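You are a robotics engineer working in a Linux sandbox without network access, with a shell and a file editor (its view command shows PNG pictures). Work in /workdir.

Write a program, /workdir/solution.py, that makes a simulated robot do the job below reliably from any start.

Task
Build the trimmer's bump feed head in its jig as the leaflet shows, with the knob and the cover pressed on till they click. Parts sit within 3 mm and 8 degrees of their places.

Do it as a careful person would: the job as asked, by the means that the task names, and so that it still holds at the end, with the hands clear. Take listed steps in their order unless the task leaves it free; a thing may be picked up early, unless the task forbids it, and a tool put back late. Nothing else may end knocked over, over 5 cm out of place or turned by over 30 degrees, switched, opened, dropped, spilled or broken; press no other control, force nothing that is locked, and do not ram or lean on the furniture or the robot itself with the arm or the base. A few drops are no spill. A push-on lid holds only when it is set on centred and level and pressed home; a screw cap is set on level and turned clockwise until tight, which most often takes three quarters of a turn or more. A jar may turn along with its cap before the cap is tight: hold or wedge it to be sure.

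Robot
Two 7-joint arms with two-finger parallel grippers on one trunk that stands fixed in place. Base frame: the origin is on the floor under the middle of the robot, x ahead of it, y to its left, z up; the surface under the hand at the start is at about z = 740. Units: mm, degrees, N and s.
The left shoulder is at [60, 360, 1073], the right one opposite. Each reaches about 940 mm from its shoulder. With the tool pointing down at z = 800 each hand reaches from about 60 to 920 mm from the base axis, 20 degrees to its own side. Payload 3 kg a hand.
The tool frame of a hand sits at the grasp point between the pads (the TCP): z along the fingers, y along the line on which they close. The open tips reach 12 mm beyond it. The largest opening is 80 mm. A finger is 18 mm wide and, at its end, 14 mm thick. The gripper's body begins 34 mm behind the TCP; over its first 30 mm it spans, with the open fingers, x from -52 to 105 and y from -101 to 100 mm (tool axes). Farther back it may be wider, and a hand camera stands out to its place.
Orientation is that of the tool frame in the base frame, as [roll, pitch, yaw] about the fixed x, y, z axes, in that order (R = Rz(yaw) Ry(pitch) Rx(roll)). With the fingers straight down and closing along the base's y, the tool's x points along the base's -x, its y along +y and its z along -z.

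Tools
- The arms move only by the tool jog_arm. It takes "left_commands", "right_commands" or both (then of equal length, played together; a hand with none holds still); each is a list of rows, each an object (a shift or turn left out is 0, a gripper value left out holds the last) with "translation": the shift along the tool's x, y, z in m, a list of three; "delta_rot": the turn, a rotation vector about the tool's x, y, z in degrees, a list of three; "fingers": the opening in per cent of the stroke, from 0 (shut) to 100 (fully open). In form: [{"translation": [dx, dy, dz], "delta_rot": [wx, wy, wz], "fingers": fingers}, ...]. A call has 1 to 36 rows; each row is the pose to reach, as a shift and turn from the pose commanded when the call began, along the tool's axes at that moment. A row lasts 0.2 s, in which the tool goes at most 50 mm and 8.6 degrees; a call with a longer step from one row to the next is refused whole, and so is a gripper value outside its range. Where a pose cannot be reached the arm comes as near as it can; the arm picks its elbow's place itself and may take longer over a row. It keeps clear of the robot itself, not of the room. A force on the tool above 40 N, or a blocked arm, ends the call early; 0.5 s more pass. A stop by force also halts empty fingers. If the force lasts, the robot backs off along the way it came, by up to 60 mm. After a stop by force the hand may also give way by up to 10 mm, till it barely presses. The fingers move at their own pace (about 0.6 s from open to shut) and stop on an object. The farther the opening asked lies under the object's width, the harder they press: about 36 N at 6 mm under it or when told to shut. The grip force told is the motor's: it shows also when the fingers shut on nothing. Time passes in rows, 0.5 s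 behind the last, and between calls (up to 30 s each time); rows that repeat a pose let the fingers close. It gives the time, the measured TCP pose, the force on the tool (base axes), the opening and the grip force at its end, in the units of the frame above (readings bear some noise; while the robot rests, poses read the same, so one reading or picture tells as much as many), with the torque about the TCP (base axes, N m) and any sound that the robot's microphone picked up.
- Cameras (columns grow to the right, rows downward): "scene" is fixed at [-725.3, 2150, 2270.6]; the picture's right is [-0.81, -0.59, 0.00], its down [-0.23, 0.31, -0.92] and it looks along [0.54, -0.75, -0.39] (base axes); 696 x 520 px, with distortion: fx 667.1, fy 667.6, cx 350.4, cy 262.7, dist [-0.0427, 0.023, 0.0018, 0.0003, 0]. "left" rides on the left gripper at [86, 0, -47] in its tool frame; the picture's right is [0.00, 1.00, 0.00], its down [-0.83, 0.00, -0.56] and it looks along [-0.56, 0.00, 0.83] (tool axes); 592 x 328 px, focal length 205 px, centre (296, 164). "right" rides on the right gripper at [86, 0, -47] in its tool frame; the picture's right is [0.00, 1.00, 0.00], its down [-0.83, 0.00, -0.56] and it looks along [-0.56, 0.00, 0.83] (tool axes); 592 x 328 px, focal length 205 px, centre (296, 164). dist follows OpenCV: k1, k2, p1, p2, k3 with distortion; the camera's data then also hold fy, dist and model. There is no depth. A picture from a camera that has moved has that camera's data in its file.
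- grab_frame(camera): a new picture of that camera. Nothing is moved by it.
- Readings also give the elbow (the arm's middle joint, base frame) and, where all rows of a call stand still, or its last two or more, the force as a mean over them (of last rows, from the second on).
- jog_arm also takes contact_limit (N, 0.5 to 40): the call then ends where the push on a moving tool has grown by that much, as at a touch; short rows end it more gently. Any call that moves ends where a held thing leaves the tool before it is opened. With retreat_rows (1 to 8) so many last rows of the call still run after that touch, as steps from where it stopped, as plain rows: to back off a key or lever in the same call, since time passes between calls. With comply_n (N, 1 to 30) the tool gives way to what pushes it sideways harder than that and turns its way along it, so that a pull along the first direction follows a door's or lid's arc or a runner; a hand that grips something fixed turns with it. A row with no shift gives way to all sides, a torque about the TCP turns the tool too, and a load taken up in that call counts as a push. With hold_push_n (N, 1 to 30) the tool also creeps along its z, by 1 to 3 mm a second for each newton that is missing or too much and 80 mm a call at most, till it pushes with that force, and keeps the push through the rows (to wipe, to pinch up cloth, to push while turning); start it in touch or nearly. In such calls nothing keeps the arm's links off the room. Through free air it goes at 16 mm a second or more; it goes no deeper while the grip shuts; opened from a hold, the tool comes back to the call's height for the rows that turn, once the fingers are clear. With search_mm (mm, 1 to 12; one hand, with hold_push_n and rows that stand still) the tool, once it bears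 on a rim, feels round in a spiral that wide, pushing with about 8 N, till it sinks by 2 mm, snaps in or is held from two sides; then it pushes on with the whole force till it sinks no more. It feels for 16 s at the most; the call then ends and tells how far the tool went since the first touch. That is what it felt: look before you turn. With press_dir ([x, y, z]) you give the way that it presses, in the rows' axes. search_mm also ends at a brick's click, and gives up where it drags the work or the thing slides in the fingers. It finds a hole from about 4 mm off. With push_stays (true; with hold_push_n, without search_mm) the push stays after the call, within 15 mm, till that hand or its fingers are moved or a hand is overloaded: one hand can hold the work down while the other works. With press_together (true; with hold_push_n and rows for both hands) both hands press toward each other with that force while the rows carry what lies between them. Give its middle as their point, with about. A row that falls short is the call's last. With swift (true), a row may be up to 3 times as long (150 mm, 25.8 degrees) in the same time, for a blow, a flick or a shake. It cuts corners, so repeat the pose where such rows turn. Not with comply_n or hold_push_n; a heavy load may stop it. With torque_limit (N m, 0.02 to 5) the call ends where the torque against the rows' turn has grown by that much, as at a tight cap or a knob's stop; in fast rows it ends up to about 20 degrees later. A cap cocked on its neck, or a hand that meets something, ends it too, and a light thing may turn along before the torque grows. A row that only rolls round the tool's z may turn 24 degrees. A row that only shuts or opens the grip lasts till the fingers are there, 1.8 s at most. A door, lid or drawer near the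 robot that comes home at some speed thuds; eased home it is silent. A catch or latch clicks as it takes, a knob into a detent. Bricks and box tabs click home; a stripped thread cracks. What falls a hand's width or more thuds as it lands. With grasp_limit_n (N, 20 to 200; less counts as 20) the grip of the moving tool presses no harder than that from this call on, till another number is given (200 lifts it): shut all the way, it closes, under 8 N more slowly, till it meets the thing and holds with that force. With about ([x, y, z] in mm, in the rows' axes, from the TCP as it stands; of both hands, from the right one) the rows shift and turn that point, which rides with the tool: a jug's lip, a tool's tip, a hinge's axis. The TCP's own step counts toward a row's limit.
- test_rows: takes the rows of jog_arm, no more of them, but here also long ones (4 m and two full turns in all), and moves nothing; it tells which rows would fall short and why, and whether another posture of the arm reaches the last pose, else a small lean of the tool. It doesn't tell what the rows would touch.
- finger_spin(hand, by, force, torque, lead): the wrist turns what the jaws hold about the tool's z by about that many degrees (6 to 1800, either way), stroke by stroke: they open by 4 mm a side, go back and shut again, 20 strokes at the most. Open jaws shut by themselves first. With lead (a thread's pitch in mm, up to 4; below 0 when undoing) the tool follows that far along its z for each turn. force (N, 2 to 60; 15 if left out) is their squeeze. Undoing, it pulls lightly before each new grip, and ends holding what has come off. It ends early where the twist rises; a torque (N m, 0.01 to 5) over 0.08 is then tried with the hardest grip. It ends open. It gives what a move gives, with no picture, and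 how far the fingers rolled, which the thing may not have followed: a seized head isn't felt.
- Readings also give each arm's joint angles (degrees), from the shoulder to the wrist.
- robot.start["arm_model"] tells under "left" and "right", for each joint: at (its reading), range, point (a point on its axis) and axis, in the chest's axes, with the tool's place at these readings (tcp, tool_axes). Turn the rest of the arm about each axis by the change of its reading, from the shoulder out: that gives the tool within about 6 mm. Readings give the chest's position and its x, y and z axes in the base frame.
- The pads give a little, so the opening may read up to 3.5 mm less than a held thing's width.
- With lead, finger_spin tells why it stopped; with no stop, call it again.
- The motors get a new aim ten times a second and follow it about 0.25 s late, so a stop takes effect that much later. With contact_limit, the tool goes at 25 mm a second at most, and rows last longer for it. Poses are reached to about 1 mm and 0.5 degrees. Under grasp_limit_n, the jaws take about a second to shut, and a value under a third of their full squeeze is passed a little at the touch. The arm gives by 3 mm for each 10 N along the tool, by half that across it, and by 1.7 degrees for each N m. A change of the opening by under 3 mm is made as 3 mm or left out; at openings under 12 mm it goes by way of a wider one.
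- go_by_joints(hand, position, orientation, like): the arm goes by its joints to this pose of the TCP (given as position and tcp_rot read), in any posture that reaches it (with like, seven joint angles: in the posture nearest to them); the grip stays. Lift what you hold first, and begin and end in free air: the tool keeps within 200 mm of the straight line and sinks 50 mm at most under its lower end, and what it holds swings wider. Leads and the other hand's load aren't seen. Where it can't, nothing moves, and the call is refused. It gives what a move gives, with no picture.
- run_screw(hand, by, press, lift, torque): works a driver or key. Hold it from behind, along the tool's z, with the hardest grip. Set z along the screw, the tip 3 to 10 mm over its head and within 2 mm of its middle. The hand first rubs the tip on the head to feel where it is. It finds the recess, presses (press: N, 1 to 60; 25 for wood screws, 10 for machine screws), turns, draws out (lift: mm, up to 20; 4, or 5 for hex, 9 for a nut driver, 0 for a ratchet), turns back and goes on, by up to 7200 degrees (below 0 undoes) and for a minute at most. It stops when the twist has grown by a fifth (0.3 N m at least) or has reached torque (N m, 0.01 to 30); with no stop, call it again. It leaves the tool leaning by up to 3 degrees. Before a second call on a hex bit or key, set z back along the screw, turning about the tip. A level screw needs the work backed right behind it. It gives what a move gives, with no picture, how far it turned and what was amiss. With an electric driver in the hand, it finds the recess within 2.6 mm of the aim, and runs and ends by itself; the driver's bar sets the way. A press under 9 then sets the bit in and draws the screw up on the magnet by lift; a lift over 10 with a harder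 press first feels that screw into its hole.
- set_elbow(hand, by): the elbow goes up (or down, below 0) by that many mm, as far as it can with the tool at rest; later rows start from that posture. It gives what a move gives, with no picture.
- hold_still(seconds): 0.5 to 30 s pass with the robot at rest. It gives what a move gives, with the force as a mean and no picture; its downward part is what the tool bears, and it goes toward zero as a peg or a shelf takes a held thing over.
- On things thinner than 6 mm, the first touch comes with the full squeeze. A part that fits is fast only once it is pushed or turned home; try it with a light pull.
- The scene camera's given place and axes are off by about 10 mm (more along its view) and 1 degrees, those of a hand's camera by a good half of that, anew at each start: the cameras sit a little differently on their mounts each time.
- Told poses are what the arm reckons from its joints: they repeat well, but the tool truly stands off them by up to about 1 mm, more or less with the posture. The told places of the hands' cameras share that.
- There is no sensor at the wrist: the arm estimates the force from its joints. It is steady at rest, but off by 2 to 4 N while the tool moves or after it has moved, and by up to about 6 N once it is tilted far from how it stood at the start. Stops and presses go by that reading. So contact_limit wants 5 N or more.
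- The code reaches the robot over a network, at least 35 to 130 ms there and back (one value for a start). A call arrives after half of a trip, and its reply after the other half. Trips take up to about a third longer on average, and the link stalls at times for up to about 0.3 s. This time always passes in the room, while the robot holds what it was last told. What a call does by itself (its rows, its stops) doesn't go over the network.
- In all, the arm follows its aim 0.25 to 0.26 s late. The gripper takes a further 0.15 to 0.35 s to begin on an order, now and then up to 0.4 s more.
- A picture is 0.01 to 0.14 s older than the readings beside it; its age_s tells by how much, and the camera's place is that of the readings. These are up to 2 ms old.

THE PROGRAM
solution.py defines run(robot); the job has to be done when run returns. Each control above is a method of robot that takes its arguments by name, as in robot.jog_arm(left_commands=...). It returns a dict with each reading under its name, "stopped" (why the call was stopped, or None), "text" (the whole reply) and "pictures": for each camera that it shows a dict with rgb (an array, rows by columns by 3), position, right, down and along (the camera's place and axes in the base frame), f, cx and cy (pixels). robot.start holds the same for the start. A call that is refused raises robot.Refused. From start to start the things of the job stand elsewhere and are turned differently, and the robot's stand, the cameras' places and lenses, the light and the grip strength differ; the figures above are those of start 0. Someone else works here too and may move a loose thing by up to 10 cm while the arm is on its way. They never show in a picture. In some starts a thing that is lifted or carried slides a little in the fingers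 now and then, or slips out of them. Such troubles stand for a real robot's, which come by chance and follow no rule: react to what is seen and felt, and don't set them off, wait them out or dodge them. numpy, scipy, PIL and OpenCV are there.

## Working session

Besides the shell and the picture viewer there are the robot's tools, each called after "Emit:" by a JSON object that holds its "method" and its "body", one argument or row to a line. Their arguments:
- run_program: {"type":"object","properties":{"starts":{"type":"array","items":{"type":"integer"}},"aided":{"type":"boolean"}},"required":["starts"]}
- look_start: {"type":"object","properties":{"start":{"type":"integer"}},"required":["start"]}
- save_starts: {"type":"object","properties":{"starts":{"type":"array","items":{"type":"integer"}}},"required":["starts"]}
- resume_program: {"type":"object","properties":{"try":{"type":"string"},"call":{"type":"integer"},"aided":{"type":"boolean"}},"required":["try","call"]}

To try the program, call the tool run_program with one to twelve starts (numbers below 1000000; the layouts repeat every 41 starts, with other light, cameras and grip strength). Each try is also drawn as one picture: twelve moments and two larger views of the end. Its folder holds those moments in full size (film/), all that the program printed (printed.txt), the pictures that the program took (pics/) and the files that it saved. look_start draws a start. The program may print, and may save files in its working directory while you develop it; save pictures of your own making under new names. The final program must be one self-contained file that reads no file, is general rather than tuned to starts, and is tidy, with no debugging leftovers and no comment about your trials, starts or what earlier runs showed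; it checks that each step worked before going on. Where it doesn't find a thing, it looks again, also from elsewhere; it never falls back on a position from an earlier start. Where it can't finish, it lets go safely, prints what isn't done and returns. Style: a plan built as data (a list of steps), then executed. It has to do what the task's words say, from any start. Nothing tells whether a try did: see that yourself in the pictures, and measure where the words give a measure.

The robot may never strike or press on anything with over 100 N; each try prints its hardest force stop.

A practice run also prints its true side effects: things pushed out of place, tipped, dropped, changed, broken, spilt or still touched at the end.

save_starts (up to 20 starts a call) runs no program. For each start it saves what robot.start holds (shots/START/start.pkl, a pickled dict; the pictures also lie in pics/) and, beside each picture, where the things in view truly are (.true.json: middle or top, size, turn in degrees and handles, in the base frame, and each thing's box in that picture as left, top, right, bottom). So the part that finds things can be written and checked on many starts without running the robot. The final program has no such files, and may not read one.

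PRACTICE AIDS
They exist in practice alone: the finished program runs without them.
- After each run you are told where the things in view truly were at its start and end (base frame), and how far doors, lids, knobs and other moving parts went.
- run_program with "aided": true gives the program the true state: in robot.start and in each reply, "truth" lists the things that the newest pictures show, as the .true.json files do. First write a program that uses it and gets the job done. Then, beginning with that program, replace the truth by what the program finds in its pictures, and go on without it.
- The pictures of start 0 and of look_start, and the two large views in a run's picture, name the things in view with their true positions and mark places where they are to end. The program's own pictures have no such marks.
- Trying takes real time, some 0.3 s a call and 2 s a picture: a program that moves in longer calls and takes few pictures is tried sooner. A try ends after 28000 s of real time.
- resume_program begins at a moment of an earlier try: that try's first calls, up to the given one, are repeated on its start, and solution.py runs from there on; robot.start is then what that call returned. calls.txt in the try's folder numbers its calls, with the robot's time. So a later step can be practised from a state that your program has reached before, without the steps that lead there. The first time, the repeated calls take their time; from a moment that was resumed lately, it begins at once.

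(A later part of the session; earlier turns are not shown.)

```bash
cd /workdir; cat > tab.py <<'E'
import json,pickle,sys
for s in range(40):
    th={}
    for c in ['left','right','scene']:
        for t in json.load(open(f'shots/{s}/pics/000_{c}.true.json'))['things']:
            th[(t['name'],tuple(t.get('centre',[])))]=t
    d=pickle.load(open(f'shots/{s}/start.pkl','rb'))
    print('---',s,d['left_position'],d['left_tcp_rot'],d['right_position'],d['right_tcp_rot'],d['chest position'], d['arm_model']['left']['point'][0])
    for k,t in sorted(th.items()):
        print('   ',t['name'],t.get('centre'),t.get('size'),t.get('yaw'),t.get('tilt'),t.get('foot_top_z'))
E
python3 tab.py | head -230
```

```text
--- 0 [476.6, 211.0, 1004.6] [179.9, 0.0, 179.9] [466.3, -255.1, 1107.9] [180.0, 0.0, -179.8] [-0.0, -0.2, 1072.9] [60.0, 360.0, 0.0]
    arbor bolt [630.0, -133.0, 770.0] [13.0, 15.0, 32.0] -96.0 0 [754.0, 786.0]
    bump knob [632.0, -232.0, 767.0] [52.0, 52.0, 27.0] -151.0 0 [754.0, 781.0]
    bump spring [606.0, 242.0, 752.0] [25.0, 25.0, 26.0] -147.0 90 [737.0, 767.0]
    line eyelet [583.0, 160.0, 749.0] [9.0, 18.0, 18.0] -136.0 0 [740.0, 758.0]
    line eyelet [747.0, -113.0, 763.0] [9.0, 18.0, 18.0] 8.0 0 [754.0, 772.0]
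    orange t-shirt [684.0, -422.0, 777.0] None None None None
    trimmer head cover [745.0, -200.0, 769.0] [92.0, 98.0, 27.0] -90.0 0 [756.0, 783.0]
    trimmer head housing [695.0, -20.0, 776.0] [92.0, 99.0, 44.0] -90.0 0 [754.0, 798.0]
    trimmer head kit board [715.0, -20.0, 758.0] [480.0, 200.0, 36.0] -90.0 0 [740.0, 776.0]
    wound line spool [576.0, 13.0, 758.0] [74.0, 74.0, 37.0] 118.0 0 [740.0, 777.0]
--- 1 [539.9, 336.0, 1038.0] [180.0, 0.1, -180.0] [575.4, -239.0, 1085.3] [-180.0, 0.0, 179.9] [-0.1, 0.1, 1073.0] [60.0, 360.0, 0.0]
    arbor bolt [647.0, 53.0, 746.0] [13.0, 15.0, 32.0] 178.0 83 [737.0, 754.0]
    bump knob [689.0, -108.0, 767.0] [52.0, 52.0, 27.0] 78.0 0 [754.0, 781.0]
    bump spring [628.0, -30.0, 753.0] [25.0, 25.0, 26.0] 173.0 0 [740.0, 766.0]
    line eyelet [765.0, 137.0, 763.0] [9.0, 18.0, 18.0] 90.0 0 [754.0, 772.0]
    line eyelet [773.0, -74.0, 763.0] [9.0, 18.0, 18.0] -125.0 0 [754.0, 772.0]
    orange t-shirt [734.0, -372.0, 777.0] None None None None
    trimmer head cover [795.0, -150.0, 769.0] [92.0, 98.0, 27.0] -90.0 0 [756.0, 783.0]
    trimmer head housing [745.0, 30.0, 776.0] [92.0, 99.0, 44.0] -90.0 0 [754.0, 798.0]
    wound line spool [813.0, 286.0, 768.0] [74.0, 74.0, 37.0] -111.0 17 [737.0, 800.0]
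--- 2 [579.3, 271.0, 1106.3] [180.0, 0.0, 180.0] [580.4, -263.4, 1027.4] [180.0, 0.0, 180.0] [-0.2, -0.0, 1073.1] [60.0, 360.0, 0.0]
    arbor bolt [802.0, -120.0, 770.0] [13.0, 15.0, 32.0] -169.0 0 [754.0, 786.0]
    bump knob [643.0, -167.0, 761.0] [52.0, 52.0, 27.0] -40.0 18 [737.0, 785.0]
    bump spring [894.0, 126.0, 752.0] [25.0, 25.0, 26.0] 94.0 90 [737.0, 767.0]
    line eyelet [655.0, -38.0, 749.0] [9.0, 18.0, 18.0] -80.0 0 [740.0, 758.0]
    line eyelet [738.0, 155.0, 763.0] [9.0, 18.0, 18.0] 71.0 0 [754.0, 772.0]
    orange t-shirt [734.0, -422.0, 777.0] None None None None
    trimmer head cover [795.0, -200.0, 769.0] [92.0, 98.0, 27.0] -90.0 0 [756.0, 783.0]
    trimmer head housing [745.0, -20.0, 776.0] [92.0, 99.0, 44.0] -90.0 0 [754.0, 798.0]
    trimmer head kit board [765.0, -20.0, 758.0] [480.0, 200.0, 36.0] -90.0 0 [740.0, 776.0]
    wound line spool [634.0, 151.0, 766.0] [74.0, 74.0, 37.0] 6.0 13 [739.0, 793.0]
--- 3 [608.7, 295.1, 1014.2] [180.0, 0.0, 179.9] [557.1, -247.5, 1016.7] [-180.0, 0.0, 179.9] [0.0, -0.1, 1072.8] [60.0, 360.0, 0.0]
    arbor bolt [779.0, 132.0, 756.0] [13.0, 15.0, 32.0] -47.0 0 [740.0, 772.0]
    bump feed head leaflet [904.0, -47.0, 873.0] [420.0, 193.0, 265.0] -90.0 0 [740.0, 1005.0]
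    bump knob [590.0, -281.0, 767.0] [52.0, 52.0, 27.0] -127.0 0 [754.0, 781.0]
    bump spring [526.0, -43.0, 753.0] [25.0, 25.0, 26.0] -174.0 0 [740.0, 766.0]
    line eyelet [662.0, 169.0, 763.0] [9.0, 18.0, 18.0] 111.0 0 [754.0, 772.0]
    line eyelet [751.0, 84.0, 763.0] [9.0, 18.0, 18.0] -171.0 0 [754.0, 772.0]
    orange t-shirt [634.0, -472.0, 777.0] None None None None
    trimmer head cover [695.0, -250.0, 769.0] [92.0, 98.0, 27.0] -90.0 0 [756.0, 783.0]
    trimmer head housing [645.0, -70.0, 776.0] [92.0, 99.0, 44.0] -90.0 0 [754.0, 798.0]
    trimmer head kit board [665.0, -70.0, 758.0] [480.0, 200.0, 36.0] -90.0 0 [740.0, 776.0]
    wound line spool [516.0, 122.0, 758.0] [74.0, 74.0, 37.0] -137.0 0 [740.0, 777.0]
--- 4 [517.1, 214.0, 1083.8] [180.0, 0.0, 179.9] [474.9, -211.5, 1025.7] [-180.0, 0.0, -179.9] [-0.1, 0.1, 1073.1] [60.0, 360.0, 0.0]
    arbor bolt [789.0, 15.0, 756.0] [13.0, 15.0, 32.0] 79.0 0 [740.0, 772.0]
    bump feed head leaflet [362.0, -29.0, 873.0] [420.0, 193.0, 265.0] 97.0 0 [740.0, 1005.0]
    bump knob [758.0, -238.0, 761.0] [52.0, 52.0, 27.0] -51.0 18 [737.0, 785.0]
    bump spring [718.0, 109.0, 767.0] [25.0, 25.0, 26.0] -8.0 0 [754.0, 780.0]
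    line eyelet [540.0, -157.0, 763.0] [9.0, 18.0, 18.0] -162.0 0 [754.0, 772.0]
    line eyelet [665.0, -172.0, 763.0] [9.0, 18.0, 18.0] -69.0 0 [754.0, 772.0]
    orange t-shirt [666.0, 372.0, 777.0] None None None None
    trimmer head cover [573.0, 219.0, 756.0] [92.0, 98.0, 27.0] -84.0 19 [728.0, 784.0]
    trimmer head housing [655.0, -30.0, 776.0] [92.0, 99.0, 44.0] 90.0 0 [754.0, 798.0]
    trimmer head kit board [635.0, -30.0, 758.0] [480.0, 200.0, 36.0] 90.0 0 [740.0, 776.0]
    wound line spool [600.0, -210.0, 772.0] [74.0, 74.0, 37.0] 90.0 0 [754.0, 791.0]
--- 5 [543.5, 171.3, 1085.7] [180.0, 0.0, 180.0] [529.2, -223.4, 1098.7] [180.0, 0.0, 180.0] [-0.1, -0.2, 1072.9] [60.0, 360.0, 0.0]
    arbor bolt [691.0, -203.0, 770.0] [13.0, 15.0, 32.0] -38.0 0 [754.0, 786.0]
    bump knob [526.0, 15.0, 753.0] [52.0, 52.0, 27.0] 84.0 0 [740.0, 767.0]
    bump spring [804.0, 64.0, 752.0] [25.0, 25.0, 26.0] -99.0 90 [736.0, 769.0]
    line eyelet [542.0, -158.0, 744.0] [9.0, 18.0, 18.0] 150.0 90 [740.0, 749.0]
    line eyelet [576.0, 137.0, 763.0] [9.0, 18.0, 18.0] 46.0 0 [754.0, 772.0]
    orange t-shirt [634.0, -472.0, 777.0] None None None None
    trimmer head cover [715.0, -325.0, 755.0] [92.0, 98.0, 27.0] -89.0 11 [733.0, 777.0]
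    trimmer head housing [645.0, -70.0, 776.0] [92.0, 99.0, 44.0] -90.0 0 [754.0, 798.0]
    trimmer head kit board [665.0, -70.0, 758.0] [480.0, 200.0, 36.0] -90.0 0 [740.0, 776.0]
    wound line spool [746.0, 186.0, 768.0] [74.0, 74.0, 37.0] 7.0 17 [739.0, 798.0]
--- 6 [515.5, 212.4, 1006.2] [-180.0, 0.0, -180.0] [512.1, -176.2, 1064.1] [-179.9, -0.1, 180.0] [0.0, -0.1, 1073.1] [60.0, 360.0, 0.0]
    arbor bolt [563.0, 64.0, 756.0] [13.0, 15.0, 32.0] 149.0 0 [740.0, 772.0]
    bump knob [665.0, -175.0, 767.0] [52.0, 52.0, 27.0] -90.0 0 [754.0, 781.0]
    bump spring [569.0, -164.0, 753.0] [25.0, 25.0, 26.0] 135.0 0 [740.0, 766.0]
    line eyelet [596.0, 43.0, 749.0] [9.0, 18.0, 18.0] 158.0 0 [740.0, 758.0]
    line eyelet [656.0, -1.0, 763.0] [9.0, 18.0, 18.0] -165.0 0 [754.0, 772.0]
    orange t-shirt [684.0, -472.0, 777.0] None None None None
    trimmer head cover [745.0, -250.0, 769.0] [92.0, 98.0, 27.0] -90.0 0 [756.0, 783.0]
    trimmer head housing [695.0, -70.0, 776.0] [92.0, 99.0, 44.0] -90.0 0 [754.0, 798.0]
    trimmer head kit board [715.0, -70.0, 758.0] [480.0, 200.0, 36.0] -90.0 0 [740.0, 776.0]
    wound line spool [750.0, 110.0, 772.0] [74.0, 74.0, 37.0] -90.0 0 [754.0, 791.0]
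--- 7 [537.5, 172.4, 1064.2] [-180.0, 0.1, 179.9] [534.2, -360.4, 1023.5] [179.9, 0.0, 179.9] [0.1, -0.1, 1073.0] [60.0, 360.0, 0.0]
    arbor bolt [780.0, -170.0, 770.0] [13.0, 15.0, 32.0] -132.0 0 [754.0, 786.0]
    bump knob [833.0, -298.0, 767.0] [52.0, 52.0, 27.0] -85.0 0 [754.0, 781.0]
    bump spring [618.0, -124.0, 753.0] [25.0, 25.0, 26.0] -156.0 0 [740.0, 766.0]
    line eyelet [623.0, -169.0, 749.0] [9.0, 18.0, 18.0] -112.0 0 [740.0, 758.0]
    line eyelet [861.0, -127.0, 763.0] [9.0, 18.0, 18.0] -121.0 0 [754.0, 772.0]
    orange t-shirt [734.0, -472.0, 777.0] None None None None
    trimmer head cover [720.0, -268.0, 763.0] [92.0, 98.0, 27.0] 6.0 11 [737.0, 789.0]
    trimmer head housing [745.0, -70.0, 776.0] [92.0, 99.0, 44.0] -90.0 0 [754.0, 798.0]
    wound line spool [841.0, 187.0, 768.0] [74.0, 74.0, 37.0] -5.0 16 [739.0, 797.0]
--- 8 [602.4, 201.0, 1107.3] [180.0, 0.0, -180.0] [538.3, -300.1, 1026.1] [180.0, 0.0, 180.0] [0.2, 0.0, 1073.0] [60.0, 360.0, 0.0]
    arbor bolt [582.0, -159.0, 760.0] [13.0, 15.0, 32.0] -134.0 83 [748.0, 772.0]
    bump knob [753.0, -132.0, 767.0] [52.0, 52.0, 27.0] -84.0 0 [754.0, 781.0]
    bump spring [512.0, 140.0, 753.0] [25.0, 25.0, 26.0] -35.0 0 [740.0, 766.0]
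    line eyelet [552.0, 30.0, 749.0] [9.0, 18.0, 18.0] -88.0 90 [740.0, 758.0]
    line eyelet [571.0, -52.0, 763.0] [9.0, 18.0, 18.0] -132.0 0 [754.0, 772.0]
    orange t-shirt [634.0, -472.0, 777.0] None None None None
    trimmer head cover [573.0, -247.0, 760.0] [92.0, 98.0, 27.0] 94.0 8 [740.0, 781.0]
    trimmer head housing [645.0, -70.0, 776.0] [92.0, 99.0, 44.0] -90.0 0 [754.0, 798.0]
    trimmer head kit board [665.0, -70.0, 758.0] [480.0, 200.0, 36.0] -90.0 0 [740.0, 776.0]
    wound line spool [690.0, 183.0, 769.0] [74.0, 74.0, 37.0] -43.0 19 [735.0, 804.0]
--- 9 [603.1, 214.9, 1069.5] [180.0, 0.0, -180.0] [524.9, -259.7, 1095.5] [180.0, 0.0, -180.0] [0.1, 0.1, 1073.1] [60.0, 360.0, 0.0]
    arbor bolt [687.0, -183.0, 770.0] [13.0, 15.0, 32.0] 176.0 0 [754.0, 786.0]
    bump knob [546.0, 13.0, 762.0] [52.0, 52.0, 27.0] 179.0 20 [740.0, 783.0]
    bump spring [746.0, -237.0, 767.0] [25.0, 25.0, 26.0] -13.0 0 [754.0, 780.0]
    line eyelet [674.0, 10.0, 763.0] [9.0, 18.0, 18.0] 47.0 0 [754.0, 772.0]
    line eyelet [801.0, 66.0, 749.0] [9.0, 18.0, 18.0] 90.0 180 [740.0, 758.0]
    orange t-shirt [634.0, -472.0, 777.0] None None None None
    trimmer head cover [627.0, -301.0, 760.0] [92.0, 98.0, 27.0] -39.0 8 [740.0, 781.0]
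    trimmer head housing [645.0, -70.0, 776.0] [92.0, 99.0, 44.0] -90.0 0 [754.0, 798.0]
    trimmer head kit board [665.0, -70.0, 758.0] [480.0, 200.0, 36.0] -90.0 0 [740.0, 776.0]
    wound line spool [534.0, 168.0, 766.0] [74.0, 74.0, 37.0] 112.0 13 [737.0, 795.0]
--- 10 [536.5, 175.1, 1045.4] [180.0, 0.0, 179.9] [538.7, -242.9, 1100.3] [180.0, 0.0, 180.0] [0.1, -0.1, 1073.0] [60.0, 360.0, 0.0]
    arbor bolt [644.0, -204.0, 746.0] [13.0, 15.0, 32.0] -177.0 83 [737.0, 754.0]
    bump knob [633.0, -24.0, 753.0] [52.0, 52.0, 27.0] -80.0 0 [740.0, 767.0]
    bump spring [838.0, -271.0, 767.0] [25.0, 25.0, 26.0] -2.0 0 [754.0, 780.0]
    line eyelet [643.0, 43.0, 744.0] [9.0, 18.0, 18.0] -146.0 90 [740.0, 749.0]
    line eyelet [753.0, 51.0, 763.0] [9.0, 18.0, 18.0] -109.0 0 [754.0, 772.0]
    orange t-shirt [734.0, -472.0, 777.0] None None None None
    trimmer head cover [756.0, -321.0, 754.0] [92.0, 98.0, 27.0] 90.0 3 [738.0, 770.0]
    trimmer head housing [745.0, -70.0, 776.0] [92.0, 99.0, 44.0] -90.0 0 [754.0, 798.0]
    trimmer head kit board [765.0, -70.0, 758.0] [480.0, 200.0, 36.0] -90.0 0 [740.0, 776.0]
    wound line spool [803.0, 160.0, 772.0] [74.0, 74.0, 37.0] -127.0 0 [754.0, 791.0]
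--- 11 [499.4, 137.7, 1036.5] [179.8, 0.1, 179.9] [481.9, -298.2, 1104.9] [-179.9, -0.1, -180.0] [-0.1, 0.1, 1072.8] [60.0, 360.0, 0.0]
    arbor bolt [641.0, -178.0, 770.0] [13.0, 15.0, 32.0] -62.0 0 [754.0, 786.0]
    bump knob [596.0, 36.0, 761.0] [52.0, 52.0, 27.0] -27.0 20 [737.0, 786.0]
    bump spring [653.0, 213.0, 752.0] [25.0, 25.0, 26.0] -9.0 90 [739.0, 765.0]
    line eyelet [691.0, 88.0, 763.0] [9.0, 18.0, 18.0] 167.0 0 [754.0, 772.0]
    line eyelet [841.0, 92.0, 744.0] [9.0, 18.0, 18.0] -92.0 90 [740.0, 749.0]
    orange t-shirt [684.0, -472.0, 777.0] None None None None
    trimmer head cover [775.0, -188.0, 763.0] [92.0, 98.0, 27.0] -74.0 11 [737.0, 788.0]
    trimmer head housing [695.0, -70.0, 776.0] [92.0, 99.0, 44.0] -90.0 0 [754.0, 798.0]
    trimmer head kit board [715.0, -70.0, 758.0] [480.0, 200.0, 36.0] -90.0 0 [740.0, 776.0]
    wound line spool [750.0, 110.0, 772.0] [74.0, 74.0, 37.0] -90.0 0 [754.0, 791.0]
--- 12 [609.8, 228.0, 1006.2] [-179.9, 0.0, 180.0] [453.7, -272.4, 1083.9] [180.0, 0.0, 180.0] [0.1, -0.3, 1072.9] [60.0, 360.0, 0.0]
    arbor bolt [703.0, -190.0, 770.0] [13.0, 15.0, 32.0] -37.0 0 [754.0, 786.0]
    bump feed head leaflet [892.0, -50.0, 873.0] [420.0, 193.0, 265.0] -93.0 0 [740.0, 1005.0]
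    bump knob [551.0, -29.0, 763.0] [52.0, 52.0, 27.0] 9.0 24 [738.0, 787.0]
    bump spring [521.0, 106.0, 753.0] [25.0, 25.0, 26.0] 165.0 0 [740.0, 766.0]
    line eyelet [641.0, 42.0, 763.0] [9.0, 18.0, 18.0] 37.0 0 [754.0, 772.0]
    line eyelet [763.0, 158.0, 763.0] [9.0, 18.0, 18.0] 10.0 0 [754.0, 772.0]
    orange t-shirt [634.0, -472.0, 777.0] None None None None
    trimmer head cover [617.0, -247.0, 768.0] [92.0, 98.0, 27.0] 170.0 2 [753.0, 783.0]
    trimmer head housing [645.0, -70.0, 776.0] [92.0, 99.0, 44.0] -90.0 0 [754.0, 798.0]
    trimmer head kit board [665.0, -70.0, 758.0] [480.0, 200.0, 36.0] -90.0 0 [740.0, 776.0]
    wound line spool [700.0, 110.0, 772.0] [74.0, 74.0, 37.0] -90.0 0 [754.0, 791.0]
--- 13 [525.2, 163.1, 1100.1] [-180.0, -0.1, -180.0] [513.4, -280.6, 1082.3] [-180.0, 0.0, -179.9] [0.0, 0.1, 1072.9] [60.0, 360.0, 0.0]
    arbor bolt [750.0, 119.0, 770.0] [13.0, 15.0, 32.0] 130.0 0 [754.0, 786.0]
    bump knob [672.0, -274.0, 767.0] [52.0, 52.0, 27.0] -169.0 0 [754.0, 781.0]
    bump spring [830.0, -185.0, 767.0] [25.0, 25.0, 26.0] 117.0 0 [754.0, 780.0]
    line eyelet [652.0, 95.0, 744.0] [9.0, 18.0, 18.0] -174.0 90 [740.0, 749.0]
    line eyelet [666.0, 141.0, 744.0] [9.0, 18.0, 18.0] 72.0 90 [740.0, 749.0]
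    orange t-shirt [734.0, -522.0, 777.0] None None None None
    trimmer head cover [795.0, -300.0, 769.0] [92.0, 98.0, 27.0] -90.0 0 [756.0, 783.0]
    trimmer head housing [745.0, -120.0, 776.0] [92.0, 99.0, 44.0] -90.0 0 [754.0, 798.0]
    trimmer head kit board [765.0, -120.0, 758.0] [480.0, 200.0, 36.0] -90.0 0 [740.0, 776.0]
    wound line spool [771.0, 7.0, 772.0] [74.0, 74.0, 37.0] 82.0 0 [754.0, 791.0]
--- 14 [605.7, 282.8, 1057.6] [-180.0, 0.0, -180.0] [448.6, -184.5, 1078.9] [180.0, 0.0, 180.0] [0.1, 0.2, 1073.0] [60.0, 360.0, 0.0]
    arbor bolt [581.0, -11.0, 756.0] [13.0, 15.0, 32.0] 153.0 0 [740.0, 772.0]
    bump knob [626.0, -164.0, 767.0] [52.0, 52.0, 27.0] -30.0 0 [754.0, 781.0]
    bump spring [798.0, -48.0, 767.0] [25.0, 25.0, 26.0] 140.0 0 [754.0, 780.0]
    line eyelet [594.0, 114.0, 749.0] [9.0, 18.0, 18.0] 35.0 0 [740.0, 758.0]
    line eyelet [718.0, 157.0, 763.0] [9.0, 18.0, 18.0] -48.0 0 [754.0, 772.0]
    orange t-shirt [684.0, -372.0, 777.0] None None None None
    trimmer head cover [745.0, -150.0, 769.0] [92.0, 98.0, 27.0] -90.0 0 [756.0, 783.0]
    trimmer head housing [695.0, 30.0, 776.0] [92.0, 99.0, 44.0] -90.0 0 [754.0, 798.0]
    trimmer head kit board [715.0, 30.0, 758.0] [480.0, 200.0, 36.0] -90.0 0 [740.0, 776.0]
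    wound line spool [587.0, 192.0, 766.0] [74.0, 74.0, 37.0] 114.0 13 [737.0, 796.0]
--- 15 [563.7, 184.3, 1097.2] [180.0, 0.1, 180.0] [535.5, -181.6, 1058.1] [180.0, 0.1, 179.9] [-0.0, -0.0, 1072.8] [60.0, 360.0, 0.0]
    arbor bolt [615.0, 147.0, 756.0] [13.0, 15.0, 32.0] 150.0 0 [740.0, 772.0]
    bump knob [646.0, 18.0, 761.0] [52.0, 52.0, 27.0] -88.0 20 [740.0, 783.0]
    bump spring [902.0, 92.0, 752.0] [25.0, 25.0, 26.0] 89.0 90 [737.0, 767.0]
    line eyelet [616.0, 210.0, 749.0] [9.0, 18.0, 18.0] 121.0 0 [740.0, 758.0]
    line eyelet [651.0, -70.0, 749.0] [9.0, 18.0, 18.0] 62.0 0 [740.0, 758.0]
    orange t-shirt [734.0, -422.0, 777.0] None None None None
    trimmer head cover [795.0, -200.0, 769.0] [92.0, 98.0, 27.0] -90.0 0 [756.0, 783.0]
    trimmer head housing [745.0, -20.0, 776.0] [92.0, 99.0, 44.0] -90.0 0 [754.0, 798.0]
    trimmer head kit board [765.0, -20.0, 758.0] [480.0, 200.0, 36.0] -90.0 0 [740.0, 776.0]
    wound line spool [800.0, 160.0, 772.0] [74.0, 74.0, 37.0] -90.0 0 [754.0, 791.0]
--- 16 [663.4, 218.7, 1048.1] [-180.0, 0.0, 180.0] [471.7, -241.9, 1005.8] [-180.0, 0.0, -180.0] [0.1, 0.1, 1073.0] [60.0, 360.0, 0.0]
    arbor bolt [484.0, -178.0, 756.0] [13.0, 15.0, 32.0] 6.0 0 [740.0, 772.0]
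    bump feed head leaflet [878.0, -58.0, 873.0] [420.0, 193.0, 265.0] -86.0 0 [740.0, 1005.0]
    bump knob [481.0, -73.0, 753.0] [52.0, 52.0, 27.0] -170.0 0 [740.0, 767.0]
    bump spring [525.0, 37.0, 767.0] [25.0, 25.0, 26.0] -90.0 0 [754.0, 780.0]
    line eyelet [470.0, 92.0, 749.0] [9.0, 18.0, 18.0] 57.0 0 [740.0, 758.0]
    line eyelet [519.0, 73.0, 763.0] [9.0, 18.0, 18.0] 38.0 0 [754.0, 772.0]
    orange t-shirt [584.0, -472.0, 777.0] None None None None
    trimmer head cover [550.0, -281.0, 760.0] [92.0, 98.0, 27.0] 104.0 8 [740.0, 781.0]
    trimmer head housing [595.0, -70.0, 776.0] [92.0, 99.0, 44.0] -90.0 0 [754.0, 798.0]
    trimmer head kit board [615.0, -70.0, 758.0] [480.0, 200.0, 36.0] -90.0 0 [740.0, 776.0]
    wound line spool [610.0, 44.0, 772.0] [74.0, 74.0, 37.0] 113.0 0 [754.0, 791.0]
--- 17 [609.3, 243.5, 1054.6] [180.0, 0.0, -180.0] [612.8, -209.7, 1057.3] [-180.0, 0.0, -180.0] [-0.1, -0.2, 1073.0] [60.0, 360.0, 0.0]
    arbor bolt [585.0, -183.0, 756.0] [13.0, 15.0, 32.0] -90.0 0 [740.0, 772.0]
    bump knob [641.0, -215.0, 767.0] [52.0, 52.0, 27.0] -157.0 0 [754.0, 781.0]
    bump spring [772.0, -127.0, 767.0] [25.0, 25.0, 26.0] 103.0 0 [754.0, 780.0]
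    line eyelet [601.0, -41.0, 744.0] [9.0, 18.0, 18.0] -175.0 90 [740.0, 749.0]
    line eyelet [808.0, 129.0, 763.0] [9.0, 18.0, 18.0] 147.0 0 [754.0, 772.0]
    orange t-shirt [684.0, -422.0, 777.0] None None None None
    trimmer head cover [745.0, -200.0, 769.0] [92.0, 98.0, 27.0] -90.0 0 [756.0, 783.0]
    trimmer head housing [695.0, -20.0, 776.0] [92.0, 99.0, 44.0] -90.0 0 [754.0, 798.0]
    trimmer head kit board [715.0, -20.0, 758.0] [480.0, 200.0, 36.0] -90.0 0 [740.0, 776.0]
    wound line spool [747.0, 214.0, 772.0] [74.0, 74.0, 37.0] -42.0 0 [754.0, 791.0]
--- 18 [498.8, 219.0, 1082.6] [180.0, 0.0, 180.0] [571.7, -242.3, 1090.3] [-180.0, 0.0, -180.0] [0.1, 0.1, 1072.9] [60.0, 360.0, 0.0]
    arbor bolt [660.0, -74.0, 756.0] [13.0, 15.0, 32.0] 37.0 0 [740.0, 772.0]
    bump knob [628.0, 24.0, 753.0] [52.0, 52.0, 27.0] 89.0 0 [740.0, 767.0]
    bump spring [839.0, 111.0, 767.0] [25.0, 25.0, 26.0] 149.0 0 [754.0, 780.0]
    line eyelet [713.0, 245.0, 744.0] [9.0, 18.0, 18.0] -122.0 90 [740.0, 749.0]
    line eyelet [881.0, -68.0, 749.0] [9.0, 18.0, 18.0] 94.0 90 [740.0, 758.0]
    orange t-shirt [734.0, -422.0, 777.0] None None None None
    trimmer head cover [714.0, -180.0, 767.0] [92.0, 98.0, 27.0] -152.0 0 [754.0, 781.0]
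    trimmer head housing [745.0, -20.0, 776.0] [92.0, 99.0, 44.0] -90.0 0 [754.0, 798.0]
    trimmer head kit board [765.0, -20.0, 758.0] [480.0, 200.0, 36.0] -90.0 0 [740.0, 776.0]
    wound line spool [770.0, 201.0, 772.0] [74.0, 74.0, 37.0] -179.0 0 [754.0, 791.0]
--- 19 [493.7, 242.5, 1054.0] [180.0, 0.0, 179.9] [468.7, -243.4, 1017.7] [180.0, 0.0, -180.0] [-0.1, 0.0, 1073.1] [60.0, 360.0, 0.0]
    arbor bolt [836.0, 73.0, 770.0] [13.0, 15.0, 32.0] 116.0 0 [754.0, 786.0]
    bump knob [729.0, -209.0, 767.0] [52.0, 52.0, 27.0] -132.0 0 [754.0, 781.0]
    bump spring [823.0, 151.0, 767.0] [25.0, 25.0, 26.0] 108.0 0 [754.0, 780.0]
    line eyelet [691.0, -70.0, 744.0] [9.0, 18.0, 18.0] -86.0 90 [740.0, 749.0]
    line eyelet [695.0, 41.0, 744.0] [9.0, 18.0, 18.0] 68.0 90 [740.0, 749.0]
    trimmer head cover [845.0, -250.0, 769.0] [92.0, 98.0, 27.0] -90.0 0 [756.0, 783.0]
    trimmer head housing [795.0, -70.0, 776.0] [92.0, 99.0, 44.0] -90.0 0 [754.0, 798.0]
    wound line spool [670.0, 110.0, 758.0] [74.0, 74.0, 37.0] -153.0 0 [740.0, 777.0]
--- 20 [622.1, 197.5, 1035.8] [-180.0, 0.0, -179.9] [489.5, -221.6, 1078.5] [-180.0, -0.1, -179.8] [0.1, 0.0, 1073.0] [60.0, 360.0, 0.0]
    arbor bolt [572.0, -148.0, 756.0] [13.0, 15.0, 32.0] 19.0 0 [740.0, 772.0]
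    bump feed head leaflet [436.0, 4.0, 873.0] [420.0, 193.0, 265.0] 89.0 0 [740.0, 1005.0]
    bump knob [808.0, 129.0, 761.0] [52.0, 52.0, 27.0] 34.0 18 [737.0, 785.0]
    bump spring [658.0, 96.0, 767.0] [25.0, 25.0, 26.0] 114.0 0 [754.0, 780.0]
    line eyelet [697.0, -75.0, 763.0] [9.0, 18.0, 18.0] -105.0 0 [754.0, 772.0]
    line eyelet [803.0, -143.0, 744.0] [9.0, 18.0, 18.0] -11.0 90 [740.0, 749.0]
    orange t-shirt [715.0, 422.0, 777.0] None None None None
    trimmer head cover [655.0, 200.0, 769.0] [92.0, 98.0, 27.0] 90.0 0 [756.0, 783.0]
    trimmer head housing [705.0, 20.0, 776.0] [92.0, 99.0, 44.0] 90.0 0 [754.0, 798.0]Traceback (most recent call last):
  File "/workdir/tab.py", line 10, in <module>
    print('   ',t['name'],t.get('centre'),t.get('size'),t.get('yaw'),t.get('tilt'),t.get('foot_top_z'))
    ~~~~~^^^^^^^^^^^^^^^^^^^^^^^^^^^^^^^^^^^^^^^^^^^^^^^^^^^^^^^^^^^^^^^^^^^^^^^^^^^^^^^^^^^^^^^^^^^^^^
BrokenPipeError: [Errno 32] Broken pipe
```

```bash
cd /workdir; cat > tab.py <<'E'
import json,pickle,sys
rows={}
for s in range(41):
    th={}
    try:
        for c in ['left','right','scene']:
            for t in json.load(open(f'shots/{s}/pics/000_{c}.true.json'))['things']:
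                th[(t['name'],tuple(t.get('centre',[])))]=t
    except FileNotFoundError: continue
    for k,t in sorted(th.items()):
        rows.setdefault(t['name'],[]).append((s,t))
for n,l in rows.items():
    if n in ('orange t-shirt',): continue
    print(n)
    print('; '.join(f"{s}:{[int(v) for v in t['centre']]} y{int(t['yaw'])} t{t['tilt']}".replace(', ',',') for s,t in l))
E
python3 tab.py
```

```text
arbor bolt
0:[630,-133,770] y-96 t0; 1:[647,53,746] y178 t83; 2:[802,-120,770] y-169 t0; 3:[779,132,756] y-47 t0; 4:[789,15,756] y79 t0; 5:[691,-203,770] y-38 t0; 6:[563,64,756] y149 t0; 7:[780,-170,770] y-132 t0; 8:[582,-159,760] y-134 t83; 9:[687,-183,770] y176 t0; 10:[644,-204,746] y-177 t83; 11:[641,-178,770] y-62 t0; 12:[703,-190,770] y-37 t0; 13:[750,119,770] y130 t0; 14:[581,-11,756] y153 t0; 15:[615,147,756] y150 t0; 16:[484,-178,756] y6 t0; 17:[585,-183,756] y-90 t0; 18:[660,-74,756] y37 t0; 19:[836,73,770] y116 t0; 20:[572,-148,756] y19 t0; 21:[709,-87,774] y27 t0; 22:[697,107,770] y-14 t0; 23:[709,-111,770] y-123 t0; 24:[563,-197,756] y151 t0; 25:[834,-66,746] y-94 t83; 26:[626,106,770] y-63 t0; 27:[707,-51,770] y110 t0; 28:[531,48,756] y-49 t0; 29:[676,159,770] y137 t0; 30:[589,-42,756] y-35 t0; 31:[592,-188,770] y-98 t0; 32:[616,201,770] y-170 t0; 33:[878,-172,756] y-45 t0; 34:[605,73,770] y-34 t0; 35:[605,147,756] y-178 t0; 36:[601,222,756] y-149 t0; 37:[683,179,770] y-76 t0; 38:[527,21,756] y119 t0; 39:[770,131,770] y86 t0
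bump knob
0:[632,-232,767] y-151 t0; 1:[689,-108,767] y78 t0; 2:[643,-167,761] y-40 t18; 3:[590,-281,767] y-127 t0; 4:[758,-238,761] y-51 t18; 5:[526,15,753] y84 t0; 6:[665,-175,767] y-90 t0; 7:[833,-298,767] y-85 t0; 8:[753,-132,767] y-84 t0; 9:[546,13,762] y179 t20; 10:[633,-24,753] y-80 t0; 11:[596,36,761] y-27 t20; 12:[551,-29,763] y9 t24; 13:[672,-274,767] y-169 t0; 14:[626,-164,767] y-30 t0; 15:[646,18,761] y-88 t20; 16:[481,-73,753] y-170 t0; 17:[641,-215,767] y-157 t0; 18:[628,24,753] y89 t0; 19:[729,-209,767] y-132 t0; 20:[808,129,761] y34 t18; 21:[683,-156,767] y-115 t0; 22:[773,167,767] y2 t0; 23:[465,-146,753] y147 t0; 24:[595,-68,761] y38 t19; 25:[597,-69,762] y-25 t20; 26:[573,-67,753] y13 t0; 27:[596,37,761] y0 t20; 28:[736,-325,762] y28 t23; 29:[668,-75,767] y38 t0; 30:[617,-219,767] y120 t0; 31:[539,-147,753] y178 t0; 32:[583,-128,753] y22 t0; 33:[616,-99,753] y-84 t0; 34:[545,45,767] y-33 t0; 35:[621,-115,767] y37 t0; 36:[796,-96,767] y-156 t0; 37:[582,-36,753] y-117 t0; 38:[604,-297,767] y174 t0; 39:[593,-7,761] y26 t18
bump spring
0:[606,242,752] y-147 t90; 1:[628,-30,753] y173 t0; 2:[894,126,752] y94 t90; 3:[526,-43,753] y-174 t0; 4:[718,109,767] y-8 t0; 5:[804,64,752] y-99 t90; 6:[569,-164,753] y135 t0; 7:[618,-124,753] y-156 t0; 8:[512,140,753] y-35 t0; 9:[746,-237,767] y-13 t0; 10:[838,-271,767] y-2 t0; 11:[653,213,752] y-9 t90; 12:[521,106,753] y165 t0; 13:[830,-185,767] y117 t0; 14:[798,-48,767] y140 t0; 15:[902,92,752] y89 t90; 16:[525,37,767] y-90 t0; 17:[772,-127,767] y103 t0; 18:[839,111,767] y149 t0; 19:[823,151,767] y108 t0; 20:[658,96,767] y114 t0; 21:[896,289,752] y125 t90; 22:[579,-75,753] y96 t0; 23:[480,-213,753] y74 t0; 24:[800,-225,767] y99 t0; 25:[599,170,753] y-106 t0; 26:[752,162,767] y101 t0; 27:[587,149,753] y45 t0; 28:[652,18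,767] y-30 t0; 29:[738,139,767] y-123 t0; 30:[776,154,752] y-178 t90; 31:[623,-142,767] y-10 t0; 32:[602,-19,753] y25 t0; 33:[696,-210,767] y151 t0; 34:[653,104,767] y54 t0; 35:[791,-93,767] y169 t0; 36:[585,-111,752] y88 t90; 37:[568,148,753] y-107 t0; 38:[666,-168,767] y91 t0; 39:[634,-144,767] y141 t0
line eyelet
0:[583,160,749] y-136 t0; 0:[747,-113,763] y8 t0; 1:[765,137,763] y90 t0; 1:[773,-74,763] y-125 t0; 2:[655,-38,749] y-80 t0; 2:[738,155,763] y71 t0; 3:[662,169,763] y111 t0; 3:[751,84,763] y-171 t0; 4:[540,-157,763] y-162 t0; 4:[665,-172,763] y-69 t0; 5:[542,-158,744] y150 t90; 5:[576,137,763] y46 t0; 6:[596,43,749] y158 t0; 6:[656,-1,763] y-165 t0; 7:[623,-169,749] y-112 t0; 7:[861,-127,763] y-121 t0; 8:[552,30,749] y-88 t90; 8:[571,-52,763] y-132 t0; 9:[674,10,763] y47 t0; 9:[801,66,749] y90 t180; 10:[643,43,744] y-146 t90; 10:[753,51,763] y-109 t0; 11:[691,88,763] y167 t0; 11:[841,92,744] y-92 t90; 12:[641,42,763] y37 t0; 12:[763,158,763] y10 t0; 13:[652,95,744] y-174 t90; 13:[666,141,744] y72 t90; 14:[594,114,749] y35 t0; 14:[718,157,763] y-48 t0; 15:[616,210,749] y121 t0; 15:[651,-70,749] y62 t0; 16:[470,92,749] y57 t0; 16:[519,73,763] y38 t0; 17:[601,-41,744] y-175 t90; 17:[808,129,763] y147 t0; 18:[713,245,744] y-122 t90; 18:[881,-68,749] y94 t90; 19:[691,-70,744] y-86 t90; 19:[695,41,744] y68 t90; 20:[697,-75,763] y-105 t0; 20:[803,-143,744] y-11 t90; 21:[654,-45,749] y-50 t0; 21:[671,66,763] y30 t0; 22:[808,253,763] y53 t0; 22:[825,144,749] y-129 t0; 23:[476,86,749] y-143 t0; 23:[695,-165,763] y73 t0; 24:[663,1,763] y-173 t0; 24:[783,100,763] y33 t0; 25:[756,157,763] y-40 t0; 25:[774,203,763] y127 t0; 26:[576,113,749] y-146 t0; 26:[752,-48,763] y88 t0; 27:[749,-67,763] y105 t0; 27:[798,296,744] y88 t90; 28:[519,172,749] y-58 t0; 28:[635,180,749] y-116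 t0; 29:[642,263,749] y17 t0; 29:[675,242,763] y12 t0; 30:[716,-19,763] y-149 t0; 30:[822,135,749] y143 t90; 31:[628,196,744] y-177 t90; 31:[663,27,763] y-95 t0; 32:[599,-71,744] y44 t90; 32:[599,98,749] y-133 t0; 33:[611,139,749] y12 t0; 33:[729,188,744] y-16 t90; 34:[509,-259,744] y-92 t90; 34:[511,-231,744] y-171 t90; 35:[571,141,749] y-180 t0; 35:[692,244,744] y91 t90; 36:[608,127,749] y-165 t0; 36:[693,99,763] y-172 t0; 37:[780,185,763] y-75 t0; 37:[828,254,749] y-159 t0; 38:[570,-133,763] y-9 t0; 38:[777,136,749] y151 t0; 39:[581,-64,749] y-107 t0; 39:[592,72,749] y-89 t90
trimmer head cover
0:[745,-200,769] y-90 t0; 1:[795,-150,769] y-90 t0; 2:[795,-200,769] y-90 t0; 3:[695,-250,769] y-90 t0; 4:[573,219,756] y-84 t19; 5:[715,-325,755] y-89 t11; 6:[745,-250,769] y-90 t0; 7:[720,-268,763] y6 t11; 8:[573,-247,760] y94 t8; 9:[627,-301,760] y-39 t8; 10:[756,-321,754] y90 t3; 11:[775,-188,763] y-74 t11; 12:[617,-247,768] y170 t2; 13:[795,-300,769] y-90 t0; 14:[745,-150,769] y-90 t0; 15:[795,-200,769] y-90 t0; 16:[550,-281,760] y104 t8; 17:[745,-200,769] y-90 t0; 18:[714,-180,767] y-152 t0; 19:[845,-250,769] y-90 t0; 20:[655,200,769] y90 t0; 21:[795,-150,769] y-90 t0; 22:[745,-150,769] y-90 t0; 23:[645,-250,769] y-90 t0; 24:[655,-290,767] y-14 t0; 25:[745,-150,769] y-90 t0; 26:[745,-150,769] y-90 t0; 27:[645,-181,761] y131 t8; 28:[601,-275,760] y-167 t8; 29:[708,-200,760] y179 t8; 30:[672,-336,767] y-105 t0; 31:[695,-250,769] y-90 t0; 32:[745,-200,769] y-90 t0; 33:[795,-250,769] y-90 t0; 34:[679,195,760] y-159 t8; 35:[745,-200,769] y-90 t0; 36:[652,-207,761] y108 t8; 37:[745,-150,769] y-90 t0; 38:[695,-250,769] y-90 t0; 39:[745,-200,769] y-90 t0
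trimmer head housing
0:[695,-20,776] y-90 t0; 1:[745,30,776] y-90 t0; 2:[745,-20,776] y-90 t0; 3:[645,-70,776] y-90 t0; 4:[655,-30,776] y90 t0; 5:[645,-70,776] y-90 t0; 6:[695,-70,776] y-90 t0; 7:[745,-70,776] y-90 t0; 8:[645,-70,776] y-90 t0; 9:[645,-70,776] y-90 t0; 10:[745,-70,776] y-90 t0; 11:[695,-70,776] y-90 t0; 12:[645,-70,776] y-90 t0; 13:[745,-120,776] y-90 t0; 14:[695,30,776] y-90 t0; 15:[745,-20,776] y-90 t0; 16:[595,-70,776] y-90 t0; 17:[695,-20,776] y-90 t0; 18:[745,-20,776] y-90 t0; 19:[795,-70,776] y-90 t0; 20:[705,20,776] y90 t0; 21:[745,30,776] y-90 t0; 22:[695,30,776] y-90 t0; 23:[595,-70,776] y-90 t0; 24:[695,-120,776] y-90 t0; 25:[695,30,776] y-90 t0; 26:[695,30,776] y-90 t0; 27:[695,30,776] y-90 t0; 28:[645,-70,776] y-90 t0; 29:[745,30,776] y-90 t0; 30:[695,-120,776] y-90 t0; 31:[645,-70,776] y-90 t0; 32:[695,-20,776] y-90 t0; 33:[745,-70,776] y-90 t0; 34:[655,-30,776] y90 t0; 35:[695,-20,776] y-90 t0; 36:[695,-20,776] y-90 t0; 37:[695,30,776] y-90 t0; 38:[645,-70,776] y-90 t0; 39:[695,-20,776] y-90 t0
trimmer head kit board
0:[715,-20,758] y-90 t0; 2:[765,-20,758] y-90 t0; 3:[665,-70,758] y-90 t0; 4:[635,-30,758] y90 t0; 5:[665,-70,758] y-90 t0; 6:[715,-70,758] y-90 t0; 8:[665,-70,758] y-90 t0; 9:[665,-70,758] y-90 t0; 10:[765,-70,758] y-90 t0; 11:[715,-70,758] y-90 t0; 12:[665,-70,758] y-90 t0; 13:[765,-120,758] y-90 t0; 14:[715,30,758] y-90 t0; 15:[765,-20,758] y-90 t0; 16:[615,-70,758] y-90 t0; 17:[715,-20,758] y-90 t0; 18:[765,-20,758] y-90 t0; 20:[685,20,758] y90 t0; 21:[765,30,758] y-90 t0; 22:[715,30,758] y-90 t0; 23:[615,-70,758] y-90 t0; 24:[715,-120,758] y-90 t0; 25:[715,30,758] y-90 t0; 26:[715,30,758] y-90 t0; 27:[715,30,758] y-90 t0; 28:[665,-70,758] y-90 t0; 30:[715,-120,758] y-90 t0; 31:[665,-70,758] y-90 t0; 33:[765,-70,758] y-90 t0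; 34:[635,-30,758] y90 t0; 35:[715,-20,758] y-90 t0; 36:[715,-20,758] y-90 t0; 37:[715,30,758] y-90 t0; 38:[665,-70,758] y-90 t0; 39:[715,-20,758] y-90 t0
wound line spool
0:[576,13,758] y118 t0; 1:[813,286,768] y-111 t17; 2:[634,151,766] y6 t13; 3:[516,122,758] y-137 t0; 4:[600,-210,772] y90 t0; 5:[746,186,768] y7 t17; 6:[750,110,772] y-90 t0; 7:[841,187,768] y-5 t16; 8:[690,183,769] y-43 t19; 9:[534,168,766] y112 t13; 10:[803,160,772] y-127 t0; 11:[750,110,772] y-90 t0; 12:[700,110,772] y-90 t0; 13:[771,7,772] y82 t0; 14:[587,192,766] y114 t13; 15:[800,160,772] y-90 t0; 16:[610,44,772] y113 t0; 17:[747,214,772] y-42 t0; 18:[770,201,772] y-179 t0; 19:[670,110,758] y-153 t0; 20:[641,-211,772] y-178 t0; 21:[614,173,758] y72 t0; 22:[572,247,758] y-151 t0; 23:[685,145,772] y-69 t0; 24:[584,50,766] y-29 t13; 25:[771,285,769] y-133 t18; 26:[568,207,758] y33 t0; 27:[750,210,772] y-90 t0; 28:[700,110,772] y-90 t0; 29:[800,210,772] y-90 t0; 30:[565,92,758] y142 t0; 31:[700,110,772] y-90 t0; 32:[750,160,772] y-90 t0; 33:[800,110,772] y-90 t0; 34:[600,-210,772] y90 t0; 35:[782,118,772] y60 t0; 36:[732,206,772] y-79 t0; 37:[582,258,766] y73 t12; 38:[575,179,769] y67 t19; 39:[565,152,758] y-90 t0
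bump feed head leaflet
3:[904,-47,873] y-90 t0; 4:[362,-29,873] y97 t0; 12:[892,-50,873] y-93 t0; 16:[878,-58,873] y-86 t0; 20:[436,4,873] y89 t0; 23:[871,-61,873] y-92 t0; 27:[939,53,873] y-91 t0; 28:[899,-61,873] y-88 t0; 31:[916,-57,873] y-86 t0; 34:[400,-45,873] y90 t0; 38:[938,-58,873] y-93 t0
```

Emit:
{"method": "save_starts", "body": {
  "starts": [40,41,42,45]
}}

```text
shots/40: start.pkl, pics/000_scene.true.json, pics/000_right.true.json, pics/000_left.true.json
shots/41: start.pkl, pics/000_scene.true.json, pics/000_right.true.json, pics/000_left.true.json
shots/42: start.pkl, pics/000_scene.true.json, pics/000_right.true.json, pics/000_left.true.json
shots/45: start.pkl, pics/000_scene.true.json, pics/000_right.true.json, pics/000_left.true.json
```

Emit:
{"method": "look_start", "body": {
  "start": 4
}}

```text
t: 0.0
left_position: [517.1, 214.0, 1083.8]
left_tcp_rot: [180.0, 0.0, 179.9]
left_force: [0.0, 0.0, 0.0]
left_ft_torque: [0.0, 0.0, 0.0]
left_finger_gap: 80.1
left_finger_force: 0.1
left_joint angles: [10.8, -12.2, 6.6, 130.3, 1.5, 61.9, 16.4]
left_elbow: [71.0, 348.1, 1398.9]
right_position: [474.9, -211.5, 1025.7]
right_tcp_rot: [-180.0, 0.0, -179.9]
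right_force: [0.0, 0.0, 0.0]
right_ft_torque: [0.0, 0.0, 0.0]
right_finger_gap: 80.1
right_finger_force: 0.0
right_joint angles: [10.3, -15.4, 9.2, 142.4, 3.1, 52.7, 17.2]
right_elbow: [53.2, -348.1, 1399.0]
chest position: [-0.1, 0.1, 1073.1]
chest axes: [[1.0, 0.0, 0.0], [0.0, 1.0, 0.0], [0.0, 0.0, 1.0]]
pictures: runs/004_start4/pics/000_scene.png, runs/004_start4/pics/000_right.png, runs/004_start4/pics/000_left.png
```

View /workdir/runs/004_start4/pics/000_scene.png

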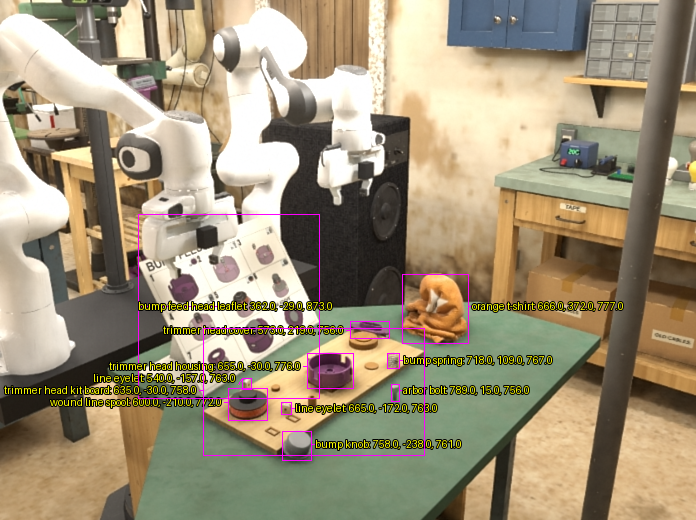

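```bash
cd /workdir; python3 -c "
import cv2,numpy as np
for n,ss in enumerate([(3,4,12,16),(20,34,41,45)]):
    ims=[np.hstack([cv2.imread(f'shots/{s}/pics/000_{c}.png') for c in ('right','left')]) for s in ss]
    cv2.imwrite(f'/tmp/m{n}.png',np.vstack(ims))
"; python3 - <<'E'
import json
for s in (0,41,1,42,4,45,40):
    th={}
    for c in ['left','right','scene']:
        for t in json.load(open(f'/workdir/shots/{s}/pics/000_{c}.true.json'))['things']:
            th[(t['name'],tuple(t.get('centre',[])))]=t
    print(s,[(k[0],k[1],t.get('yaw'),t.get('tilt')) for k,t in sorted(th.items())])
E
```

```text
0 [('arbor bolt', (630.0, -133.0, 770.0), -96.0, 0), ('bump knob', (632.0, -232.0, 767.0), -151.0, 0), ('bump spring', (606.0, 242.0, 752.0), -147.0, 90), ('line eyelet', (583.0, 160.0, 749.0), -136.0, 0), ('line eyelet', (747.0, -113.0, 763.0), 8.0, 0), ('orange t-shirt', (684.0, -422.0, 777.0), None, None), ('trimmer head cover', (745.0, -200.0, 769.0), -90.0, 0), ('trimmer head housing', (695.0, -20.0, 776.0), -90.0, 0), ('trimmer head kit board', (715.0, -20.0, 758.0), -90.0, 0), ('wound line spool', (576.0, 13.0, 758.0), 118.0, 0)]
41 [('arbor bolt', (630.0, -133.0, 770.0), -96.0, 0), ('bump knob', (632.0, -232.0, 767.0), -151.0, 0), ('bump spring', (606.0, 242.0, 752.0), -147.0, 90), ('line eyelet', (583.0, 160.0, 749.0), -136.0, 0), ('line eyelet', (747.0, -113.0, 763.0), 8.0, 0), ('orange t-shirt', (684.0, -422.0, 777.0), None, None), ('trimmer head cover', (745.0, -200.0, 769.0), -90.0, 0), ('trimmer head housing', (695.0, -20.0, 776.0), -90.0, 0), ('trimmer head kit board', (715.0, -20.0, 758.0), -90.0, 0), ('wound line spool', (576.0, 13.0, 758.0), 118.0, 0)]
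1 [('arbor bolt', (647.0, 53.0, 746.0), 178.0, 83), ('bump knob', (689.0, -108.0, 767.0), 78.0, 0), ('bump spring', (628.0, -30.0, 753.0), 173.0, 0), ('line eyelet', (765.0, 137.0, 763.0), 90.0, 0), ('line eyelet', (773.0, -74.0, 763.0), -125.0, 0), ('orange t-shirt', (734.0, -372.0, 777.0), None, None), ('trimmer head cover', (795.0, -150.0, 769.0), -90.0, 0), ('trimmer head housing', (745.0, 30.0, 776.0), -90.0, 0), ('wound line spool', (813.0, 286.0, 768.0), -111.0, 17)]
42 [('arbor bolt', (647.0, 53.0, 746.0), 178.0, 83), ('bump knob', (689.0, -108.0, 767.0), 78.0, 0), ('bump spring', (628.0, -30.0, 753.0), 173.0, 0), ('line eyelet', (765.0, 137.0, 763.0), 90.0, 0), ('line eyelet', (773.0, -74.0, 763.0), -125.0, 0), ('orange t-shirt', (734.0, -372.0, 777.0), None, None), ('trimmer head cover', (795.0, -150.0, 769.0), -90.0, 0), ('trimmer head housing', (745.0, 30.0, 776.0), -90.0, 0), ('trimmer head kit board', (765.0, 30.0, 758.0), -90.0, 0), ('wound line spool', (813.0, 286.0, 768.0), -111.0, 17)]
4 [('arbor bolt', (789.0, 15.0, 756.0), 79.0, 0), ('bump feed head leaflet', (362.0, -29.0, 873.0), 97.0, 0), ('bump knob', (758.0, -238.0, 761.0), -51.0, 18), ('bump spring', (718.0, 109.0, 767.0), -8.0, 0), ('line eyelet', (540.0, -157.0, 763.0), -162.0, 0), ('line eyelet', (665.0, -172.0, 763.0), -69.0, 0), ('orange t-shirt', (666.0, 372.0, 777.0), None, None), ('trimmer head cover', (573.0, 219.0, 756.0), -84.0, 19), ('trimmer head housing', (655.0, -30.0, 776.0), 90.0, 0), ('trimmer head kit board', (635.0, -30.0, 758.0), 90.0, 0), ('wound line spool', (600.0, -210.0, 772.0), 90.0, 0)]
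45 [('arbor bolt', (789.0, 15.0, 756.0), 79.0, 0), ('bump feed head leaflet', (362.0, -29.0, 873.0), 97.0, 0), ('bump knob', (758.0, -238.0, 761.0), -51.0, 18), ('bump spring', (718.0, 109.0, 767.0), -8.0, 0), ('line eyelet', (540.0, -157.0, 763.0), -162.0, 0), ('line eyelet', (665.0, -172.0, 763.0), -69.0, 0), ('orange t-shirt', (665.0, 372.0, 777.0), None, None), ('trimmer head cover', (573.0, 219.0, 756.0), -84.0, 19), ('trimmer head housing', (655.0, -30.0, 776.0), 90.0, 0), ('trimmer head kit board', (635.0, -30.0, 758.0), 90.0, 0), ('wound line spool', (600.0, -210.0, 772.0), 90.0, 0)]
40 [('arbor bolt', (618.0, -50.0, 770.0), -29.0, 0), ('bump feed head leaflet', (949.0, -14.0, 873.0), -90.0, 0), ('bump knob', (782.0, -259.0, 767.0), -13.0, 0), ('bump spring', (646.0, 90.0, 767.0), 55.0, 0), ('line eyelet', (587.0, 103.0, 749.0), -42.0, 0), ('line eyelet', (599.0, 201.0, 744.0), -179.0, 90), ('orange t-shirt', (684.0, -422.0, 777.0), None, None), ('trimmer head cover', (647.0, -236.0, 760.0), -77.0, 8), ('trimmer head housing', (695.0, -20.0, 776.0), -90.0, 0), ('trimmer head kit board', (715.0, -20.0, 758.0), -90.0, 0), ('wound line spool', (715.0, 197.0, 772.0), -134.0, 0)]
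```

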